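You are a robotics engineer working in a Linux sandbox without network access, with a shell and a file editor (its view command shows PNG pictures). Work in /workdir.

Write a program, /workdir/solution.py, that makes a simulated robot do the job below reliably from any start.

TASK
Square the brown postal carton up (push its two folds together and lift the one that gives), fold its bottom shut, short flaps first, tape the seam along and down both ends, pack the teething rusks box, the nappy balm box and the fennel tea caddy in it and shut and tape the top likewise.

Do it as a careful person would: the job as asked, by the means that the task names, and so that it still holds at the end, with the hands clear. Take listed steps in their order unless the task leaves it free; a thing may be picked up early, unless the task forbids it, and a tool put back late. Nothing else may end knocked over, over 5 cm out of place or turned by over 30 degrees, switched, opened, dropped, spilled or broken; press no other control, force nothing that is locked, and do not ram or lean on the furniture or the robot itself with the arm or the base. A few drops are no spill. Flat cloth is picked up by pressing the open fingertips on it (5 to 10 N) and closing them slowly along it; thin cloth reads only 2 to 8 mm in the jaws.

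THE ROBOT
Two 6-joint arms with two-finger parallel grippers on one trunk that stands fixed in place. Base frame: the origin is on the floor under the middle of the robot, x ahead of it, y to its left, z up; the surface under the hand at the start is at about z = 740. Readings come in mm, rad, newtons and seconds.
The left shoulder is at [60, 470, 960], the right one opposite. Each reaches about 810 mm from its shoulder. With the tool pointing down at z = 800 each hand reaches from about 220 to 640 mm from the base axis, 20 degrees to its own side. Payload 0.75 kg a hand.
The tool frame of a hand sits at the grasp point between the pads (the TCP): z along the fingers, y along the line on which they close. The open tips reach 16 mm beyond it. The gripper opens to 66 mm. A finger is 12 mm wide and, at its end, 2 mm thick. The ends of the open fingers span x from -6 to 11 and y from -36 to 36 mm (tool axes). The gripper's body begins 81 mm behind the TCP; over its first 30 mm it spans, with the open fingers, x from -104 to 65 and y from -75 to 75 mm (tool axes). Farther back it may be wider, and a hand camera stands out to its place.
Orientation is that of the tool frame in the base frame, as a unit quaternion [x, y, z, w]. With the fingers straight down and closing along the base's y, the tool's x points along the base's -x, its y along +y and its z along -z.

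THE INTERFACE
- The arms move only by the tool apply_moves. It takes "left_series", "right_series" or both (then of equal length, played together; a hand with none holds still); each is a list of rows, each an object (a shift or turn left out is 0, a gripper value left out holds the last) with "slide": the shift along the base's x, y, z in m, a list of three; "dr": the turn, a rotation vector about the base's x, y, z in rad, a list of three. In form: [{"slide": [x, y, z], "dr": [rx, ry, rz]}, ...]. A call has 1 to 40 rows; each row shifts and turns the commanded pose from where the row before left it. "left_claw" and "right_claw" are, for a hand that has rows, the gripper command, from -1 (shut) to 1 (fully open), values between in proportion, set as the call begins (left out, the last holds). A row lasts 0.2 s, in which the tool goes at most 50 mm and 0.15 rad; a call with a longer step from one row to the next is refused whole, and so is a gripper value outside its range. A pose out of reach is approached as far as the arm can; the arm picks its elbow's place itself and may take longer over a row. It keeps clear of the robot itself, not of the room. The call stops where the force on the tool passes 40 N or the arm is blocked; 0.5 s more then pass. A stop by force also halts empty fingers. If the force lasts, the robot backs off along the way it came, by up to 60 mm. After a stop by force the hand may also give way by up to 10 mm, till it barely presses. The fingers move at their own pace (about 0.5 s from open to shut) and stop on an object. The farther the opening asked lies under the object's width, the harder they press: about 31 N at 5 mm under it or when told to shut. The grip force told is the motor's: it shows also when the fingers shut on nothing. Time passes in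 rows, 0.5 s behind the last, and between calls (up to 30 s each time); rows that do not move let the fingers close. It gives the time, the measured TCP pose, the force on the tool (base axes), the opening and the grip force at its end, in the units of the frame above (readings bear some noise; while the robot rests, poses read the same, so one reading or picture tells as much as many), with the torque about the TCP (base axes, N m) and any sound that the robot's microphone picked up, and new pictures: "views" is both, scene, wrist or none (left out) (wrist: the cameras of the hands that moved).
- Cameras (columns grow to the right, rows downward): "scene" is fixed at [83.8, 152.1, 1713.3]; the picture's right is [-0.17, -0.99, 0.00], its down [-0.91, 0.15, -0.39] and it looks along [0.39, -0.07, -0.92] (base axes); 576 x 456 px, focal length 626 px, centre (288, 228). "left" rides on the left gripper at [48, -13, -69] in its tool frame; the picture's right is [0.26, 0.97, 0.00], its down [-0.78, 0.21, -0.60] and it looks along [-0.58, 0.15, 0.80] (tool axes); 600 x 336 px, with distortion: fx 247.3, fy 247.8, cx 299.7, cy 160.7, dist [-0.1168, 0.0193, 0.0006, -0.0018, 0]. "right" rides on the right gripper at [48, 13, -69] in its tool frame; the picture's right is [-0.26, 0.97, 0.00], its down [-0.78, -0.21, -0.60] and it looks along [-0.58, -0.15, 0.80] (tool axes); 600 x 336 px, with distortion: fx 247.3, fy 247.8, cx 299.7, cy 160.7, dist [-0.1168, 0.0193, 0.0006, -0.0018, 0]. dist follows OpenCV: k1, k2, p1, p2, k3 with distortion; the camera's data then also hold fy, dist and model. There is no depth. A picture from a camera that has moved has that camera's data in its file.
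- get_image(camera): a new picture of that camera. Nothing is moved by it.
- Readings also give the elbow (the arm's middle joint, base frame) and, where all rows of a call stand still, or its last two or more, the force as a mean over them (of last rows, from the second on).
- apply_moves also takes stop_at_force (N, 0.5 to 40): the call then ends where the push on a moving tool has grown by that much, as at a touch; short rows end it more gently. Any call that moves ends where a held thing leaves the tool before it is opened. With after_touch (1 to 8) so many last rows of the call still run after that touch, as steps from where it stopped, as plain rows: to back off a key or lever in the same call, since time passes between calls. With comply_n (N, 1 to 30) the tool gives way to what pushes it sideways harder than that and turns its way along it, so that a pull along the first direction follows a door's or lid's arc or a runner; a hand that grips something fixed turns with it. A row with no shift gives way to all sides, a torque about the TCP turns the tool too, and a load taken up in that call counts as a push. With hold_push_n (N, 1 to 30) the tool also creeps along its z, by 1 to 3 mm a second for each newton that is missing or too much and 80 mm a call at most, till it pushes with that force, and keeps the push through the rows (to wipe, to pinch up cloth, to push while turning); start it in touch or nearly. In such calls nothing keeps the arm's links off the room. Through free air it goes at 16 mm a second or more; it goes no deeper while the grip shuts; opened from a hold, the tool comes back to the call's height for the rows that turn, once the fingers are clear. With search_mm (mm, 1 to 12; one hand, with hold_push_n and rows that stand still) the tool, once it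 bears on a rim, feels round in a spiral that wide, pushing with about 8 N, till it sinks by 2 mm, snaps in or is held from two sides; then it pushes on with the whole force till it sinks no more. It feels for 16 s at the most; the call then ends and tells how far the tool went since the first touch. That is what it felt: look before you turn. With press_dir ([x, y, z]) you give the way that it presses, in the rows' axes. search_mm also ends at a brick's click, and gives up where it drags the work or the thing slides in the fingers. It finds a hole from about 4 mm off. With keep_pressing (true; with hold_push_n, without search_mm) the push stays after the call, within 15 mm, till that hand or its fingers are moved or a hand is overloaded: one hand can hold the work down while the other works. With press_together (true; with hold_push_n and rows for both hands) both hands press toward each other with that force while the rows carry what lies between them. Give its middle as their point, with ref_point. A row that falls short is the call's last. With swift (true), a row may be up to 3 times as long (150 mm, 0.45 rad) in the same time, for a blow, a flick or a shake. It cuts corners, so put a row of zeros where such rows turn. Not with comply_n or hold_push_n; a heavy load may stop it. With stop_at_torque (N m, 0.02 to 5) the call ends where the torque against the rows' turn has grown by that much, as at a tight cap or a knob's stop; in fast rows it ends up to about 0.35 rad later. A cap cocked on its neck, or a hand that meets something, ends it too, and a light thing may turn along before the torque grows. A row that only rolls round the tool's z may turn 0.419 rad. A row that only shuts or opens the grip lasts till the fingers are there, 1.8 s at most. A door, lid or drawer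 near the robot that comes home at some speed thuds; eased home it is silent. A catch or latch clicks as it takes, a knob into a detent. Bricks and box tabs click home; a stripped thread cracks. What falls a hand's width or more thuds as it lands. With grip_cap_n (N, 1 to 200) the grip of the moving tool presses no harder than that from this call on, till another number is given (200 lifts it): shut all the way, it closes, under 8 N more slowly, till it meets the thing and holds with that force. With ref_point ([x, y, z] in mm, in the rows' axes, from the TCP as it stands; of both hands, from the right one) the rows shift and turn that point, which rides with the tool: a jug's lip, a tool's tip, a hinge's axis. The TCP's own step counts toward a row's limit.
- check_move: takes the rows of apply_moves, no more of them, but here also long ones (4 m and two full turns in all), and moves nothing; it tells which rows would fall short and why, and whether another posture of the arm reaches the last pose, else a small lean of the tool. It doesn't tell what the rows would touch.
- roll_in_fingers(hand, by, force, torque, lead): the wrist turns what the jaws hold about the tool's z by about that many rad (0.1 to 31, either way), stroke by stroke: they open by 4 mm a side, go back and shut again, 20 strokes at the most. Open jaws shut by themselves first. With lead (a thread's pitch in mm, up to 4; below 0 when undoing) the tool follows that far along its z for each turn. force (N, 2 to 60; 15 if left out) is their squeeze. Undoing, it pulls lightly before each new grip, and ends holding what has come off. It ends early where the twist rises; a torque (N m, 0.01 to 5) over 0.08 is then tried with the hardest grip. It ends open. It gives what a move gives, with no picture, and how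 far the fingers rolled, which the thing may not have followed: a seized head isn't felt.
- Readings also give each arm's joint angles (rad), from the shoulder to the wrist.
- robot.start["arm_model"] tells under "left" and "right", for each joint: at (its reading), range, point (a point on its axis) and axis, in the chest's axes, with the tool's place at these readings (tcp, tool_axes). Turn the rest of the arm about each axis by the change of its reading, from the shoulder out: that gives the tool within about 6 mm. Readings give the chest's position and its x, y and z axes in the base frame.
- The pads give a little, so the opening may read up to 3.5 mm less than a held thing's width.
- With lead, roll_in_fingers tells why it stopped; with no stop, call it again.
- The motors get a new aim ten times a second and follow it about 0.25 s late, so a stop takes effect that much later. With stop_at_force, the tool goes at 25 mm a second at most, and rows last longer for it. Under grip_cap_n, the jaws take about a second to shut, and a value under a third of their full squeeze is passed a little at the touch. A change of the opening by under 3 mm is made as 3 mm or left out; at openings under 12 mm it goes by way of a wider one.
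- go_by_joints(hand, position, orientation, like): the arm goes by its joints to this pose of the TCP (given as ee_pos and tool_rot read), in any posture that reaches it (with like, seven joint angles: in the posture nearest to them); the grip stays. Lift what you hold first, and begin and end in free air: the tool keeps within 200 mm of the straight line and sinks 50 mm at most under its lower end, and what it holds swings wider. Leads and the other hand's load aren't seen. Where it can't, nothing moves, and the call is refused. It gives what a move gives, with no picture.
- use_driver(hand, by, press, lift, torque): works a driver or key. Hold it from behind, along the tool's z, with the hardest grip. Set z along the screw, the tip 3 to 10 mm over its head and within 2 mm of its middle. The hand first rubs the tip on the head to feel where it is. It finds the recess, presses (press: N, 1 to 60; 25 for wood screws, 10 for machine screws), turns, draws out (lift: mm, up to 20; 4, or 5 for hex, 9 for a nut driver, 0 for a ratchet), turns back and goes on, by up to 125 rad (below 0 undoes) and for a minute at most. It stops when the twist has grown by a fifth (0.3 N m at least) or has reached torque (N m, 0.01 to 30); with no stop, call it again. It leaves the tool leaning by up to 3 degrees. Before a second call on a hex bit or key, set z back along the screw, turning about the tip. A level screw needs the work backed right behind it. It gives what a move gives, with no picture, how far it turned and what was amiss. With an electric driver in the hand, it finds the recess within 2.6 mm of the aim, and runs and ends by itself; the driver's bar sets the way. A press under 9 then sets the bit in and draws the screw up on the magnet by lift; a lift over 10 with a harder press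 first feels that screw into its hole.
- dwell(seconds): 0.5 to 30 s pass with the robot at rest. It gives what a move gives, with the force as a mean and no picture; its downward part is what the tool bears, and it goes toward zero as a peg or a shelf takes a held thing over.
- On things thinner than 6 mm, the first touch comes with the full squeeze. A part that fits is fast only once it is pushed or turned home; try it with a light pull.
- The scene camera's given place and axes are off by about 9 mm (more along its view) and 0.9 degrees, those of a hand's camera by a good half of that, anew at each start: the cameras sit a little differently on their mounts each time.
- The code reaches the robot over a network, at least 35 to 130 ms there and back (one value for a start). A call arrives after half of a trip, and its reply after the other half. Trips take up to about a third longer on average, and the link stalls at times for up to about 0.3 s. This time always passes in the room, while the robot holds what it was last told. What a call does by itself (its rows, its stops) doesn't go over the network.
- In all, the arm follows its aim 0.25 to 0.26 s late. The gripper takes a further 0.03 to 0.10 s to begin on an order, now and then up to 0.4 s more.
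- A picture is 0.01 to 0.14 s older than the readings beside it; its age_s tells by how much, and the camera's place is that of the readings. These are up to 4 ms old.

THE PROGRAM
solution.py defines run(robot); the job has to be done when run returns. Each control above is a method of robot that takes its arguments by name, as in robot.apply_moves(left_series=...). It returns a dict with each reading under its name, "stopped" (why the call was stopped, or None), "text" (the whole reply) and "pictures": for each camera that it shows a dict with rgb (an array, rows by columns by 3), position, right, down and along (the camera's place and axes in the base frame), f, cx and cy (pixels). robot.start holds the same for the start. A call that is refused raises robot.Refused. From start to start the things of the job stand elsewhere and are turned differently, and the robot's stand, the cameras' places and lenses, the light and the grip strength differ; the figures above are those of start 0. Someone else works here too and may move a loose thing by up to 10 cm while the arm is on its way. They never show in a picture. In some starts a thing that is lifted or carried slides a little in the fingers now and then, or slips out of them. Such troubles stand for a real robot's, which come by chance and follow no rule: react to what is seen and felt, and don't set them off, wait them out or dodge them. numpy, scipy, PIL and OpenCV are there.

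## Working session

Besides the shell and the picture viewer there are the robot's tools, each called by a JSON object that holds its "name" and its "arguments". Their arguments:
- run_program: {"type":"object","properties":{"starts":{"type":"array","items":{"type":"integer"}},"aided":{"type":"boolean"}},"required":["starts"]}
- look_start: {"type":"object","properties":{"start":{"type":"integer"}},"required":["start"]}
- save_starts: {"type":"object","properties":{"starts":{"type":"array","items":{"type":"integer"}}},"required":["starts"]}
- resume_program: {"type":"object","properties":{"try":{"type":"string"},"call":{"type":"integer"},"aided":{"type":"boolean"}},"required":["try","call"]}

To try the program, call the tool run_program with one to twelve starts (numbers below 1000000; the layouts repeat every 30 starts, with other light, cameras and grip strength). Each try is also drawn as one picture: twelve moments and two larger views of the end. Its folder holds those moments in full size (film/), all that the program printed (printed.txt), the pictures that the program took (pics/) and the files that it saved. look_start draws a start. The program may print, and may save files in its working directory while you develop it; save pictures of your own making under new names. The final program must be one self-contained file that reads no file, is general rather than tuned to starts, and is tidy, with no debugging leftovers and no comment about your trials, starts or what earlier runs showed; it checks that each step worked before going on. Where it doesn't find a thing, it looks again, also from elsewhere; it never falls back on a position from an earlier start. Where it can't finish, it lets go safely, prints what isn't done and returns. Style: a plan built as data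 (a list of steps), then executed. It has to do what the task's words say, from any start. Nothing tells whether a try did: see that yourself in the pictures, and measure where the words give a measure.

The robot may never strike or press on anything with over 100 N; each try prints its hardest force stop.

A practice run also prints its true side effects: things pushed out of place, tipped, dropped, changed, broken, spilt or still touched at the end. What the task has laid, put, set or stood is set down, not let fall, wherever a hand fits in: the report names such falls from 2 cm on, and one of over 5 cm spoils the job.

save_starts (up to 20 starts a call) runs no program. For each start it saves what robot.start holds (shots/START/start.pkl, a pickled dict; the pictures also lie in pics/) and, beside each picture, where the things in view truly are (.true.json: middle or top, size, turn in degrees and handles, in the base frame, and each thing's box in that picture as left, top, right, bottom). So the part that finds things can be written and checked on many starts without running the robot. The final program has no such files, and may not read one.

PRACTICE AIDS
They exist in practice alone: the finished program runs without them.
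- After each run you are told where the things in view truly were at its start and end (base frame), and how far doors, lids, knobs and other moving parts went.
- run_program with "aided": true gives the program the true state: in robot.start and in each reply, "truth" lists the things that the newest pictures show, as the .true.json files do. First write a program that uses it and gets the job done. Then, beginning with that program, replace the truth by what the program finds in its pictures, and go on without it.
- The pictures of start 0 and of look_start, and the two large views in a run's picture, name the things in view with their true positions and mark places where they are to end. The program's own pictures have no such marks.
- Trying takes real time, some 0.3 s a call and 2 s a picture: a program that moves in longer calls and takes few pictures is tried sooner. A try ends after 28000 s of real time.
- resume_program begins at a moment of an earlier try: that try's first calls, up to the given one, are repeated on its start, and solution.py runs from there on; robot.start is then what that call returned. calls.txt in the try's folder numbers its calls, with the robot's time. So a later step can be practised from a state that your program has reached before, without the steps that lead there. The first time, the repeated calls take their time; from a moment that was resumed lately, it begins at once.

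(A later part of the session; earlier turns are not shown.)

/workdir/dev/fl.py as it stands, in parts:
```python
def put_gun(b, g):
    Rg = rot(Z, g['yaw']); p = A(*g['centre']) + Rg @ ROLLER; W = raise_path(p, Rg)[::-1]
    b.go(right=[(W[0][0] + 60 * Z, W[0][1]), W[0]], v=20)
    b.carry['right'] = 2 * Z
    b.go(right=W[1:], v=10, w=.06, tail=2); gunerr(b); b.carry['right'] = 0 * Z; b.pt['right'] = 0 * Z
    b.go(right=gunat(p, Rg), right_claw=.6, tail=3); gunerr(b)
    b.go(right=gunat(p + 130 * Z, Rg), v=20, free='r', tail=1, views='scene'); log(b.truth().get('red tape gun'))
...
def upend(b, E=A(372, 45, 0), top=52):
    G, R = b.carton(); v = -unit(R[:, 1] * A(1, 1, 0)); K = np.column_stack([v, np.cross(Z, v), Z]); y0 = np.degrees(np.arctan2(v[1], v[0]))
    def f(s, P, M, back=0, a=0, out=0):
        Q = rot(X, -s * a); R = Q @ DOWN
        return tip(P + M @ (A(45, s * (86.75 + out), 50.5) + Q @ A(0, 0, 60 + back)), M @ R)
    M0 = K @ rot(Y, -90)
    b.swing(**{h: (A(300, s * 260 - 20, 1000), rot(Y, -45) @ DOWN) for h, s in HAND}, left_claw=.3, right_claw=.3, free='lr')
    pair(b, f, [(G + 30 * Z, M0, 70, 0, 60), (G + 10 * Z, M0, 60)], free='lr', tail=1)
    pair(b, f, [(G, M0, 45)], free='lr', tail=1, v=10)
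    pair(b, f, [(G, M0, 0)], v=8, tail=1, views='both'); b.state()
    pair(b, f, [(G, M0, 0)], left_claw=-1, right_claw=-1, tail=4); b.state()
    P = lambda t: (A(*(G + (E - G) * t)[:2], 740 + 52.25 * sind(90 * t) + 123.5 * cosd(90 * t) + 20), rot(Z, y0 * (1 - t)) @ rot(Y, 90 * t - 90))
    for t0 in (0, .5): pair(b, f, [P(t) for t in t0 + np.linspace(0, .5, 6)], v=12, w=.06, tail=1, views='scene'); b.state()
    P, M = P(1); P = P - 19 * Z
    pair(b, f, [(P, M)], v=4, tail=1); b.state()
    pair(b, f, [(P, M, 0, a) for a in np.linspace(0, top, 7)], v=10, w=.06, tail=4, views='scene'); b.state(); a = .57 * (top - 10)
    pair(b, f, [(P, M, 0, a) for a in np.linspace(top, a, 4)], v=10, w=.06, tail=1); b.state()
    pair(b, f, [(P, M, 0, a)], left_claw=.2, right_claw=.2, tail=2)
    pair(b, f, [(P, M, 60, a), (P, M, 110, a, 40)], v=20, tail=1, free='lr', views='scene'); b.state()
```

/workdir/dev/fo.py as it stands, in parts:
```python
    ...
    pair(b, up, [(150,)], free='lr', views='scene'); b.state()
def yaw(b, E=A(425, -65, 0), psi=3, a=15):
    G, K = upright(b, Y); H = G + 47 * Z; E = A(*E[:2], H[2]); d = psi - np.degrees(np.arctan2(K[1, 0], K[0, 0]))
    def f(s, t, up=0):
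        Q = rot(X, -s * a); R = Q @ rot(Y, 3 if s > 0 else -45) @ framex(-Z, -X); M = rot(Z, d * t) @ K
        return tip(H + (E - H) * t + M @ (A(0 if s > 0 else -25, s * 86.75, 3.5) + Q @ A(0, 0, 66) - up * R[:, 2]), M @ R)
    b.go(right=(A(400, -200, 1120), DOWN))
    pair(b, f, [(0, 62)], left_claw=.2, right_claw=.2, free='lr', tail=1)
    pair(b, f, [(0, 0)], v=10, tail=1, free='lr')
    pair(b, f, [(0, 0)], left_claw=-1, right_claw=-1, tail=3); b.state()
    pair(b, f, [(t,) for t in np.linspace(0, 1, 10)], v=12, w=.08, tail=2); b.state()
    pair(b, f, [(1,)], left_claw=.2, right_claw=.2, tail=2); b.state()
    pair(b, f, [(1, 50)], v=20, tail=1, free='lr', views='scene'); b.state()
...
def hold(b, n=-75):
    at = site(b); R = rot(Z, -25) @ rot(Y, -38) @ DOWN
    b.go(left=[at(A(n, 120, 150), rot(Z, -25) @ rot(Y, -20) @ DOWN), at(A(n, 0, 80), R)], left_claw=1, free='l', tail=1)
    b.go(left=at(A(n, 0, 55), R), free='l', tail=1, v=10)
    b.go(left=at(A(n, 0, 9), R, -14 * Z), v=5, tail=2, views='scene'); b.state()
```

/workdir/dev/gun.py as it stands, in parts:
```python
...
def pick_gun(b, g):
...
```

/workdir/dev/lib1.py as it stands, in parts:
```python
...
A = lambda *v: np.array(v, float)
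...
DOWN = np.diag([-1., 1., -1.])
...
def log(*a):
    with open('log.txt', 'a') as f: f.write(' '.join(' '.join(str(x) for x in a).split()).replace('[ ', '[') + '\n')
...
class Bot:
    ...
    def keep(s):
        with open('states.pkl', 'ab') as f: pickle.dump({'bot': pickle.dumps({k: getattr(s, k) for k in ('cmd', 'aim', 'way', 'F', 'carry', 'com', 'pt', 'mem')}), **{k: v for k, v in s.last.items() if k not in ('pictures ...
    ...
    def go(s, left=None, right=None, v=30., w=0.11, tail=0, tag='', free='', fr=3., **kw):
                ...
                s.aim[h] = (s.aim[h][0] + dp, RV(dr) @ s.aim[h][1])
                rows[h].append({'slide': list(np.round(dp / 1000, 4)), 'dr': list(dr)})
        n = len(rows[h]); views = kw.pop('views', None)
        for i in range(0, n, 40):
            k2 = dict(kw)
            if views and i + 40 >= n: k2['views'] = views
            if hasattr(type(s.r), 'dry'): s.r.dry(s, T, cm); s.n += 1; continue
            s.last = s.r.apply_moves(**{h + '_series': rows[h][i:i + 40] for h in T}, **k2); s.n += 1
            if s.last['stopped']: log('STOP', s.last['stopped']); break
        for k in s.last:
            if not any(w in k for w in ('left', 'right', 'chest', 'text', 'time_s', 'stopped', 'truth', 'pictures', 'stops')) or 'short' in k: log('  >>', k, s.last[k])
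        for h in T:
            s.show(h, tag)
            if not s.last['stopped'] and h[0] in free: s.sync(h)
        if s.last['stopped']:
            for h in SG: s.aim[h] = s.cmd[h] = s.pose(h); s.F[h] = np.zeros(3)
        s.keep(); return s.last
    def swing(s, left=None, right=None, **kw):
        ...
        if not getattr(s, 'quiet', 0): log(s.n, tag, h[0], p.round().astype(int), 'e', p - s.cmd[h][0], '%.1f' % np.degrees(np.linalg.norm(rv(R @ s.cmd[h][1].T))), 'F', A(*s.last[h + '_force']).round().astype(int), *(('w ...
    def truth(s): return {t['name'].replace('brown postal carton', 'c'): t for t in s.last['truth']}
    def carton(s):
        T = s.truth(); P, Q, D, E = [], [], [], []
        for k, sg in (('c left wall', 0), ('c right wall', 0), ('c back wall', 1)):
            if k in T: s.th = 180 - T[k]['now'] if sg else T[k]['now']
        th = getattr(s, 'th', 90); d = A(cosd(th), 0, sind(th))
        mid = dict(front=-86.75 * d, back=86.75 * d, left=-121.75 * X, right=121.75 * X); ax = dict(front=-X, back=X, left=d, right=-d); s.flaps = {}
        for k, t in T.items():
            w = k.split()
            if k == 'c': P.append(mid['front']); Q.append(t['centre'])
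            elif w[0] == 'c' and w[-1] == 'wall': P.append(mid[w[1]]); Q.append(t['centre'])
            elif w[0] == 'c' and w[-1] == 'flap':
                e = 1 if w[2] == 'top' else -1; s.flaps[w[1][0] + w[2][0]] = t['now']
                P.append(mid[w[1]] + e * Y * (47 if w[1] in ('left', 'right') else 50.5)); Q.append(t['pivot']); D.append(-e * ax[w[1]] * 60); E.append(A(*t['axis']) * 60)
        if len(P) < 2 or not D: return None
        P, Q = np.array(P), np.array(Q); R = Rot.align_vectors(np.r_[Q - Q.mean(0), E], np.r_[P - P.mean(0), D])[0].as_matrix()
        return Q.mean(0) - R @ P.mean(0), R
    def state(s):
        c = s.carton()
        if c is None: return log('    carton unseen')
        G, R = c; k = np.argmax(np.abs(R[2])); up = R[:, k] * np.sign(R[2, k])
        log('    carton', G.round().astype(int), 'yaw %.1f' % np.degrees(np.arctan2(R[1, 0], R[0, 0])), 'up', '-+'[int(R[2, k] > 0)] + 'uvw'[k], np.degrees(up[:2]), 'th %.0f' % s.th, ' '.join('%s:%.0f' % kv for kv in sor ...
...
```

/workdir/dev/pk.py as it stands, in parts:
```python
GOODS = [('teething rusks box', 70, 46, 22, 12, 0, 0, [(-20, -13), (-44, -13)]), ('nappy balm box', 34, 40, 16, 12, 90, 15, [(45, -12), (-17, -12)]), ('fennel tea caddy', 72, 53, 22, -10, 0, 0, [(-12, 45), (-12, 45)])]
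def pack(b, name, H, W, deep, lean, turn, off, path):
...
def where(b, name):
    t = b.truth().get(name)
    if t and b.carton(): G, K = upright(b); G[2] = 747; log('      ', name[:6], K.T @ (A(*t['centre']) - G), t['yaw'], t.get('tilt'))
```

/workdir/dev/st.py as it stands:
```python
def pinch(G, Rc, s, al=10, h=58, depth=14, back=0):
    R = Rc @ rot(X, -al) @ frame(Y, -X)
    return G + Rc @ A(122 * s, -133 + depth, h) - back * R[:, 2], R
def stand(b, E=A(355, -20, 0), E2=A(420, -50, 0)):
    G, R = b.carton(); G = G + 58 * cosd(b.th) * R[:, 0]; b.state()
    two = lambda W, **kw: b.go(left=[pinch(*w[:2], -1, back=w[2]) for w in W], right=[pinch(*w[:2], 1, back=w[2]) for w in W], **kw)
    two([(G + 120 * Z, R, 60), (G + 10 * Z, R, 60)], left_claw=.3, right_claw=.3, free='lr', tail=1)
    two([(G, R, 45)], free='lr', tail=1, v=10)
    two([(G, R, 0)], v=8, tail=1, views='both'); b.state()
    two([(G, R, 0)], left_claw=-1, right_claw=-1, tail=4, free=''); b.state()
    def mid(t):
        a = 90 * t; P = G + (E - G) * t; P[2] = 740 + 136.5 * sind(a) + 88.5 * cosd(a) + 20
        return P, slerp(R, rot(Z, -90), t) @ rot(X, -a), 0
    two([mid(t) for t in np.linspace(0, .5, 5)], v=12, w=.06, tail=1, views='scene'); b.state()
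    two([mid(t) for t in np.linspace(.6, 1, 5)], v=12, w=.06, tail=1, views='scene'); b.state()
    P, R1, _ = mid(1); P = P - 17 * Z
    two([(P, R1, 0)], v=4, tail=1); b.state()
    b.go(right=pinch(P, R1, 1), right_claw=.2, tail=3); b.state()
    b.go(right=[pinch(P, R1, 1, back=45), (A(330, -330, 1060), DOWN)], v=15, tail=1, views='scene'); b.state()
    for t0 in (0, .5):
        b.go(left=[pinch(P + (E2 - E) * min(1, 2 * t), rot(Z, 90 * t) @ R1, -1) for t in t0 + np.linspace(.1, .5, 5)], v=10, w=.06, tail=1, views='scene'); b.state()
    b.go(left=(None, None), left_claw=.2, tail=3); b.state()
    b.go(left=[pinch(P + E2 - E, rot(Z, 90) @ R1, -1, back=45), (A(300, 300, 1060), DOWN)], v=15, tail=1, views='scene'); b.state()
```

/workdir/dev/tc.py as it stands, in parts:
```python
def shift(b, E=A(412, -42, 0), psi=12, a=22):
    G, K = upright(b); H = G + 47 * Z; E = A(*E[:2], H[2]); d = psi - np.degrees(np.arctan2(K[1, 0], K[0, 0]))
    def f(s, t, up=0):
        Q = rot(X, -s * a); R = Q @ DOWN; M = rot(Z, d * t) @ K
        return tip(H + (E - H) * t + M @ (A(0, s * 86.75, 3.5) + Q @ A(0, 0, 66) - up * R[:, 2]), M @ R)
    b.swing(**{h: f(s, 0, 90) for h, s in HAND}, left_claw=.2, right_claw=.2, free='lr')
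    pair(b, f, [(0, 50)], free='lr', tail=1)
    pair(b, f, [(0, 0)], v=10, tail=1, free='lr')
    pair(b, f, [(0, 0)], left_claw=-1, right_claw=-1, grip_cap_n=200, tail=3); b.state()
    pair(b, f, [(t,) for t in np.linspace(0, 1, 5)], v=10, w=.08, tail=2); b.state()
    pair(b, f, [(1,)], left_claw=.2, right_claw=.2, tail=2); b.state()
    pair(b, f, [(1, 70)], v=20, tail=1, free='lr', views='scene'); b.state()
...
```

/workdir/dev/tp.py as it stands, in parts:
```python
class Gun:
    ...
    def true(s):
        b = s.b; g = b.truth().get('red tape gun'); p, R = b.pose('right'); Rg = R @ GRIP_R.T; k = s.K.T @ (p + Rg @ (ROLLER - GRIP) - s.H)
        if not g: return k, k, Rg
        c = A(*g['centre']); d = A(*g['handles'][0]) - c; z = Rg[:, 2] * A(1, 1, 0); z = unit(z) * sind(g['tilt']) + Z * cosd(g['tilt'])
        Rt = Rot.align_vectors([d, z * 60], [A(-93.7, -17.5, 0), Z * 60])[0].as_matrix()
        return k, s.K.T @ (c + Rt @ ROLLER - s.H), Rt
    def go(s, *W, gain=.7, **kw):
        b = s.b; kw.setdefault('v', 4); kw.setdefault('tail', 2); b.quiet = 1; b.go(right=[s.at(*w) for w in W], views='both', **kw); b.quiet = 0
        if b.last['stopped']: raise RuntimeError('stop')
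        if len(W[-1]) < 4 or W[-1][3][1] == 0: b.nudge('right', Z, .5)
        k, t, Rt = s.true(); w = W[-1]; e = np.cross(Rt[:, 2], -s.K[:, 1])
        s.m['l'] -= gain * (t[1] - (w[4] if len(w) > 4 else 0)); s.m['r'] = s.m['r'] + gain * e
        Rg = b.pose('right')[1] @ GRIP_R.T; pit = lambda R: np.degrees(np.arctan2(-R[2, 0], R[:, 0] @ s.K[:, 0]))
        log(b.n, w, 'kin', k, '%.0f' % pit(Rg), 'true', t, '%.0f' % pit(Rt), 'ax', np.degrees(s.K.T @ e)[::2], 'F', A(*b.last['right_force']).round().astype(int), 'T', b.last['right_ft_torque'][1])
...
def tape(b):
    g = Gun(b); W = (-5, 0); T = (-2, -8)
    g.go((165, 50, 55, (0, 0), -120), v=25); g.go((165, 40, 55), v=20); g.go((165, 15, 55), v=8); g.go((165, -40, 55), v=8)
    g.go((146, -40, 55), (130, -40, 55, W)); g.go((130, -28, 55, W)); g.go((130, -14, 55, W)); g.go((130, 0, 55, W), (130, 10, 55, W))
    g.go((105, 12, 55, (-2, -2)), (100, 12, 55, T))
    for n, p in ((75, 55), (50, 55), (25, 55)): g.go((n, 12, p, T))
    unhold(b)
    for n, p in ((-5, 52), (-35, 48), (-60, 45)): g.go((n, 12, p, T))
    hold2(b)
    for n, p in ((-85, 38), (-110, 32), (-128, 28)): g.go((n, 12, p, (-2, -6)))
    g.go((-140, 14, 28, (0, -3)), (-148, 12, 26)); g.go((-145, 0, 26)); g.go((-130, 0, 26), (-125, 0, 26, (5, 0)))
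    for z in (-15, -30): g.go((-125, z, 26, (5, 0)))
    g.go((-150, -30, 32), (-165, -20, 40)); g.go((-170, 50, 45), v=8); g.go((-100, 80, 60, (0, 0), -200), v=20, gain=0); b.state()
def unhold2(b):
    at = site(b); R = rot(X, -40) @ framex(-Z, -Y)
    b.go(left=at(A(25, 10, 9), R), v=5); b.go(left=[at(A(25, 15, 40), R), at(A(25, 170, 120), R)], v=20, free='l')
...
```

```bash
cd /workdir/dev
python3 - <<'EOF'
s=open('st.py').read()
i=s.index("    b.go(right=pinch(P, R1, 1), right_claw=.2")
s=s[:i]+'''    two([(P, R1, 0)], left_claw=.2, right_claw=.2, tail=3); b.state()
    two([(P, R1, 45)], v=15, tail=1)
    b.swing(left=(A(300, 300, 1060), DOWN), right=(A(300, -330, 1060), DOWN), free='lr', views='scene'); b.state()
'''
open('st.py','w').write(s)
s=open('fo.py').read()
s=s.replace("E=A(425, -65, 0), psi=3","E=A(385, -70, 0), psi=11")
open('fo.py','w').write(s)
s=open('tc.py').read()
s=s.replace("E=A(412, -42, 0), psi=12","E=A(385, -70, 0), psi=13")
open('tc.py','w').write(s)
s=open('fl.py').read()
s=s.replace("P = P - 19 * Z","P = P - 25 * Z")
open('fl.py','w').write(s)
s=open('tp.py').read()
s=s.replace("views='both', **kw); b.quiet = 0","views='scene', **kw); b.quiet = 0")
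i=s.index("    g.go((165, 50, 55"); j=s.index("    for n, p in ((75, 55)")
s=s[:i]+'''    g.go((165, 50, 56, (0, 0), -120), v=25); g.go((165, 40, 56), v=20); g.go((165, 15, 56), v=8); g.go((165, -40, 56), v=8)
    g.go((150, -40, 58), (132, -40, 60, W)); g.go((130, -40, 77, W)); g.go((130, -27, 77, W)); g.go((130, -14, 75, W)); g.go((130, -4, 62, W), (130, 10, 58, W))
    g.go((115, 12, 56, (-2, -2)), (110, 12, 55, T))
'''+s[j:]
s=s.replace("for z in (-15, -30): g.go","for z in (-11, -22): g.go").replace("g.go((-150, -30, 32), (-165, -20, 40))","g.go((-145, -20, 30), (-155, 0, 38))").replace("(-170, 50, 45)","(-165, 55, 45)")
s=s.replace("""b = s.b; g = b.truth().get('red tape gun')""","""b = s.b; g = b.truth(0).get('red tape gun')""")
open('tp.py','w').write(s)
s=open('lib1.py').read()
s=s.replace("""    def truth(s): return {t['name'].replace('brown postal carton', 'c'): t for t in s.last['truth']}""","""    def truth(s, old=1):
        T = {t['name'].replace('brown postal carton', 'c'): t for t in s.last['truth']}
        M = s.mem.setdefault('T', {}); M.update({k: t for k, t in T.items() if k[:2] != 'c '})
        return {**M, **T} if old else T""")
s=s.replace("""        T = s.truth(); P, Q, D, E""","""        T = s.truth(0); P, Q, D, E""")
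open('lib1.py','w').write(s)
s=open('gun.py').read()
s=s.replace("g = b.truth().get('red tape gun')","g = b.truth(0).get('red tape gun')")
open('gun.py','w').write(s)
s=open('pk.py').read()
s=s.replace("t = b.truth().get(name)","t = b.truth(0).get(name)")
open('pk.py','w').write(s)
EOF
cat > m.py <<'EOF'
def away(b): b.swing(left=(A(250, 400, 1050), DOWN), right=(A(300, -400, 1000), DOWN), free='lr', views='both'); b.truth()
def seal(b):
    hold(b, -70); b.swing(right=(A(330, -400, 980), DOWN), views='both'); g = b.truth()['red tape gun']; b.mem.pop('gun', None); log(g)
    pick_gun(b, g); tape(b); unhold2(b); put_gun(b, g)
def run(robot):
    b = Bot(robot)
    steps = [away, square, stand, spread, shorts, yaw, longs, seal, tipover, upend, away, *[lambda b, g=g: pack(b, *g) for g in GOODS],
             lambda b: shift(b, A(358, -55, 0), -25), topshorts, shift, toplongs, letgo, seal, inspect]
    for i, f in enumerate(steps):
        if i >= b.mem.get('step', 0): b.mem['step'] = i; b.keep(); log('=====', i, f.__name__, b.last['time_s']); f(b)
EOF
sed -i "s/            if s.last\['stopped'\]: log('STOP', s.last\['stopped'\]); break/            if s.last['stopped']:\n                log('STOP', s.last['stopped']); s.mem['stops'] = s.mem.get('stops', 0) + 1\n                if s.mem['stops'] > 2: raise RuntimeError('stops')\n                break/" lib1.py
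./build.sh $(cat FILES)
```

```text
(no output)
```

{"name": "run_program", "arguments": {"starts": [3,10], "aided": true}}

```text
start 3: the program crashed; ended at 4 s after 1 calls; force stops 0; side effects: none; picture: runs/064_start3/film.png
truly, at the start (base frame, mm): brown postal carton middle [441.0, 16.0, 742.0], turned -91.0 degrees; teething rusks box middle [494.0, 307.0, 779.0], turned -87.0 degrees; brown postal carton inside top [397.0, 17.0, 828.0], turned -91.0 degrees; nappy balm box middle [319.0, 299.0, 761.0], turned -83.0 degrees; fennel tea caddy middle [407.0, 303.0, 780.0], turned -87.0 degrees; brown postal carton front bottom flap middle [348.0, 18.0, 742.0], turned to 0.0 degrees (shut 90.0, open 0.0); brown postal carton left bottom flap middle [352.0, 53.0, 749.0], turned to 0.0 degrees (shut 90.0, open 0.0); brown postal carton back bottom flap middle [345.0, -152.0, 752.0], turned to 0.0 degrees (shut 90.0, open 0.0); brown postal carton left wall middle [442.0, 52.0, 749.0], turned to 2.0 degrees (shut 90.0, open 0.0); brown postal carton back wall middle [439.0, -153.0, 752.0], turned to 178.0 degrees (shut 90.0, open 0.0); brown postal carton front top flap middle [535.0, 15.0, 742.0], turned to 0.0 degrees (shut 90.0, open 0.0); brown postal carton left top flap middle [532.0, 50.0, 749.0], turned to 0.0 degrees (shut 90.0, open 0.0); brown postal carton back top flap middle [533.0, -155.0, 752.0], turned to 0.0 degrees (shut 90.0, open 0.0); cream goods tray middle [409.0, 303.0, 747.0], turned -87.0 degrees; red tape gun middle [460.0, -416.0, 769.0], turned 31.0 degrees
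truly, at the end (base frame, mm): teething rusks box middle [494.0, 307.0, 779.0], turned -87.0 degrees; brown postal carton inside top [397.0, 17.0, 828.0], turned -91.0 degrees; nappy balm box middle [319.0, 299.0, 761.0], turned -83.0 degrees; fennel tea caddy middle [407.0, 303.0, 780.0], turned -87.0 degrees; red tape gun middle [460.0, -416.0, 769.0], turned 31.0 degrees; brown postal carton right bottom flap middle [349.0, -188.0, 745.0], turned to -0.0 degrees (shut 90.0, open 0.0); brown postal carton back bottom flap middle [345.0, -152.0, 752.0], turned to 0.0 degrees (shut 90.0, open 0.0); cream goods tray middle [409.0, 303.0, 747.0], turned -87.0 degrees; brown postal carton back wall middle [439.0, -153.0, 752.0], turned to 178.0 degrees (shut 90.0, open 0.0); brown postal carton back top flap middle [533.0, -155.0, 752.0], turned to 0.0 degrees (shut 90.0, open 0.0)
truly, parts that move: brown postal carton front bottom flap turns from 90 (shut) to 0 (open) degrees: 0 at the start, 0 to 0 on the way, 0 at the end; brown postal carton left bottom flap turns from 90 (shut) to 0 (open) degrees: 0 at the start, 0 to 0 on the way, 0 at the end; brown postal carton back bottom flap turns from 90 (shut) to 0 (open) degrees: 0 at the start, 0 to 0 on the way, 0 at the end; brown postal carton left wall turns from 90 (shut) to 0 (open) degrees: 2 at the start, 2 to 2 on the way, 2 at the end; brown postal carton back wall turns from 90 (shut) to 0 (open) degrees: 178 at the start, 178 to 178 on the way, 178 at the end; brown postal carton front top flap turns from 90 (shut) to 0 (open) degrees: 0 at the start, 0 to 0 on the way, 0 at the end; brown postal carton left top flap turns from 90 (shut) to 0 (open) degrees: 0 at the start, 0 to 0 on the way, 0 at the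 end; brown postal carton back top flap turns from 90 (shut) to 0 (open) degrees: 0 at the start, 0 to 0 on the way, 0 at the end
Traceback (most recent call last):
  File "solution.py", line 484, in run
    if i >= b.mem.get('step', 0): b.mem['step'] = i; b.keep(); log('=====', i, f.__name__, b.last['time_s']); f(b)
                                                                                                              ~^^^
  File "solution.py", line 169, in square
    c = b.truth()['c']; C = A(*c['centre'][:2], 740); u = A(cosd(c['yaw']), sind(c['yaw']), 0); v = np.cross(Z, u)
        ~~~~~~~~~^^^^^
KeyError: 'c'

start 10: the program crashed; ended at 136 s after 31 calls; force stops 1, the hardest at 48 N; side effects: none; picture: runs/064_start10/film.png
truly, at the start (base frame, mm): brown postal carton middle [418.0, 31.0, 742.0], turned -75.0 degrees; teething rusks box middle [473.0, 301.0, 779.0], turned -91.0 degrees; brown postal carton inside top [375.0, 19.0, 828.0], turned -75.0 degrees; nappy balm box middle [298.0, 303.0, 761.0], turned -87.0 degrees; fennel tea caddy middle [386.0, 302.0, 780.0], turned -91.0 degrees; brown postal carton front bottom flap middle [328.0, 6.0, 742.0], turned to 0.0 degrees (shut 90.0, open 0.0); brown postal carton left bottom flap middle [322.0, 41.0, 749.0], turned to 0.0 degrees (shut 90.0, open 0.0); brown postal carton left wall middle [409.0, 64.0, 749.0], turned to 2.0 degrees (shut 90.0, open 0.0); brown postal carton back bottom flap middle [372.0, -158.0, 752.0], turned to 0.0 degrees (shut 90.0, open 0.0); brown postal carton back wall middle [463.0, -133.0, 752.0], turned to 178.0 degrees (shut 90.0, open 0.0); brown postal carton left top flap middle [496.0, 88.0, 749.0], turned to 0.0 degrees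 (shut 90.0, open 0.0); brown postal carton front top flap middle [509.0, 55.0, 742.0], turned to 0.0 degrees (shut 90.0, open 0.0); brown postal carton back top flap middle [553.0, -109.0, 752.0], turned to 0.0 degrees (shut 90.0, open 0.0); cream goods tray middle [388.0, 302.0, 747.0], turned -91.0 degrees; red tape gun middle [455.0, -378.0, 769.0], turned -7.0 degrees
truly, at the end (base frame, mm): teething rusks box middle [473.0, 301.0, 779.0], turned -91.0 degrees; brown postal carton inside top [372.0, 24.0, 828.0], turned -75.0 degrees; nappy balm box middle [298.0, 303.0, 761.0], turned -87.0 degrees; fennel tea caddy middle [386.0, 302.0, 780.0], turned -91.0 degrees; brown postal carton left wall middle [405.0, 70.0, 749.0], turned to 2.0 degrees (shut 90.0, open 0.0); brown postal carton left bottom flap middle [319.0, 46.0, 749.0], turned to 0.0 degrees (shut 90.0, open 0.0); brown postal carton front bottom flap middle [324.0, 11.0, 742.0], turned to 0.0 degrees (shut 90.0, open 0.0); brown postal carton left top flap middle [492.0, 94.0, 749.0], turned to 0.0 degrees (shut 90.0, open 0.0); brown postal carton back bottom flap middle [370.0, -153.0, 752.0], turned to 0.0 degrees (shut 90.0, open 0.0); brown postal carton front top flap middle [505.0, 61.0, 742.0], turned to 0.0 degrees (shut 90.0, open 0.0); brown postal carton back wall middle [460.0, -127.0, 752.0], turned to 178.0 degrees (shut 90.0, open 0.0); cream goods tray middle [388.0, 302.0, 747.0], turned -91.0 degrees; brown postal carton back top flap middle [550.0, -102.0, 752.0], turned to 0.0 degrees (shut 90.0, open 0.0); red tape gun middle [453.0, -387.0, 769.0], turned -7.0 degrees
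truly, parts that move: brown postal carton front bottom flap turns from 90 (shut) to 0 (open) degrees: 0 at the start, 0 to 0 on the way, 0 at the end; brown postal carton left bottom flap turns from 90 (shut) to 0 (open) degrees: 0 at the start, 0 to 0 on the way, 0 at the end; brown postal carton left wall turns from 90 (shut) to 0 (open) degrees: 2 at the start, 2 to 2 on the way, 2 at the end; brown postal carton back bottom flap turns from 90 (shut) to 0 (open) degrees: 0 at the start, 0 to 0 on the way, 0 at the end; brown postal carton back wall turns from 90 (shut) to 0 (open) degrees: 178 at the start, 178 to 178 on the way, 178 at the end; brown postal carton left top flap turns from 90 (shut) to 0 (open) degrees: 0 at the start, 0 to 0 on the way, 0 at the end; brown postal carton front top flap turns from 90 (shut) to 0 (open) degrees: 0 at the start, 0 to 0 on the way, 0 at the end; brown postal carton back top flap turns from 90 (shut) to 0 (open) degrees: 0 at the start, 0 to 0 on the way, 0 at the end
Traceback (most recent call last):
  File "solution.py", line 484, in run
    if i >= b.mem.get('step', 0): b.mem['step'] = i; b.keep(); log('=====', i, f.__name__, b.last['time_s']); f(b)
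                                                                                                              ~^^^
  File "solution.py", line 250, in stand
    two([(P, R1, 45)], v=15, tail=1)
    ~~~^^^^^^^^^^^^^^^^^^^^^^^^^^^^^
  File "solution.py", line 237, in <lambda>
    two = lambda W, **kw: b.go(left=[pinch(*w[:2], -1, back=w[2]) for w in W], right=[pinch(*w[:2], 1, back=w[2]) for w in W], **kw)
                          ~~~~^^^^^^^^^^^^^^^^^^^^^^^^^^^^^^^^^^^^^^^^^^^^^^^^^^^^^^^^^^^^^^^^^^^^^^^^^^^^^^^^^^^^^^^^^^^^^^^^^^^^^^
  File "solution.py", line 95, in go
    if q1 is None: log('!! reach', tag, h, p); raise RuntimeError('reach ' + tag)
                                               ^^^^^^^^^^^^^^^^^^^^^^^^^^^^^^^^^^
RuntimeError: reach
```

```bash
cd /workdir; head -50 runs/064_start10/log.txt | cut -c1-160
```

```text
===== 0 away 0.0
1 l [250 399 1050] e [0.4 -0.9 -0.5] 0.2 F [6 -2 5]
1 r [302 -400 997] e [2.1 0.5 -2.7] 0.5 F [7 3 2]
===== 1 square 4.0
2 l [383 162 844] e [-0.3 1.2 -1.8] 0.2 F [-7 6 2]
2 r [496 -266 844] e [-0.7 -1. -0.7] 0.3 F [-10 -4 2]
3 l [382 161 777] e [-1.5 0.4 1.4] 0.3 F [1 -2 4]
3 r [496 -257 784] e [-0.7 7.2 9. ] 0.9 F [-3 1 14]
STOP stopped in row 7 (left hand): the force on the tool passed its limit at 48 N (the readings are from after the stop); the commanded pose is now the measured
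4 l [382 163 766] e [-1.3 2.1 16.8] 1.1 F [-2 2 4]
4 r [500 -244 772] e [2.8 20.2 23.1] 1.5 F [2 2 -1]
5 l [381 162 766] e [-0.5 -0.4 0.1] 0.4 F [5 -4 6]
5 r [503 -268 789] e [5. -1.1 9.2] 1.2 F [12 4 -7]
6 r [502 -265 789] e [4.9 -2.3 9.6] 1.0 F [10 3 -5]
7 r [494 -246 787] e [2.1 0.2 7.9] 1.0 F [-7 -3 2]
8 l [381 162 766] e [-0.8 -0.6 0.2] 0.7 F [2 1 6]
8 r [490 -234 789] e [-3. 13.9 9.9] 1.3 F [-4 -1 0]
carton [441 -52 747] yaw -74.8 up +w [-0.4 -0. ] th 2
9 l [381 162 766] e [-0.5 -0.7 0.3] 0.4 F [-4 9 11]
9 r [469 -188 815] e [-19.6 45.1 12.9] 4.3 F [6 3 -5]
carton [441 -52 747] yaw -74.8 up +w [-0.4 -0. ] th 2
10 16 l [378 156 767] e [-3.5 -6.5 0.8] 1.1 F [-5 4 1]
10 16 r [472 -197 826] e [-15.6 32.5 6.5] 3.2 F [1 1 -6]
carton [441 -52 747] yaw -74.8 up +w [-0.4 -0. ] th 2
11 24 l [382 157 768] e [0.1 -6.1 2.3] 1.1 F [-2 2 -2]
11 24 r [476 -202 846] e [-9.2 19. 3.7] 1.8 F [2 0 -6]
carton [441 -52 747] yaw -74.8 up +w [-0.4 -0. ] th 2
12 35 l [382 158 769] e [0.4 -5. 2.7] 1.1 F [-2 2 -5]
12 35 r [476 -195 872] e [-5.6 11. 1.7] 0.9 F [1 1 -7]
carton [441 -52 747] yaw -74.8 up +w [-0.4 -0. ] th 2
13 48 l [384 157 770] e [2. -5.6 3.5] 1.3 F [3 -4 -6]
13 48 r [470 -174 899] e [-4.9 8.2 1.3] 0.9 F [2 2 -6]
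carton [441 -52 747] yaw -74.8 up +w [-0.4 -0. ] th 2
14 60 l [386 157 781] e [4.7 -5.8 7.5] 1.6 F [-1 0 -7]
14 60 r [463 -147 919] e [-4.5 6.9 1.3] 0.6 F [1 0 -6]
carton [441 -52 747] yaw -74.8 up +w [-0.4 -0. ] th 2
15 60 l [407 79 781] e [4.1 -6.8 8.2] 1.6 F [-7 9 3]
15 60 r [487 -224 920] e [-1.7 7.6 2.1] 0.7 F [12 4 -2]
carton [441 -52 747] yaw -74.8 up +w [-0.4 -0. ] th 2
16 72 l [407 82 783] e [5.8 -6.8 11.5] 1.8 F [6 -4 -1]
16 72 r [479 -195 934] e [-1. 5. 2.5] 0.2 F [1 0 -7]
carton [441 -52 747] yaw -75.0 up +w [-0.5 0. ] th 2
17 85 l [410 85 788] e [9.5 -6.3 17.6] 2.4 F [-2 3 13]
17 85 r [468 -159 942] e [-2.2 4.7 4.2] 0.2 F [-8 -4 0]
carton [442 -55 747] yaw -75.0 up +w [-0.5 0.1] th 2
18 l [365 243 969] e [5.6 -3.5 7.3] 1.8 F [6 -2 -2]
carton [437 -46 747] yaw -74.5 up +w [-0.4 -0. ] th 2
19 r [439 -41 903] e [1.9 -2. 3.9] 0.7 F [-10 -9 1]
carton [437 -46 747] yaw -74.5 up +w [-0.4 -0. ] th 2
20 r [468 -146 945] e [2.2 -0. 3.3] 0.8 F [13 7 -2]
```

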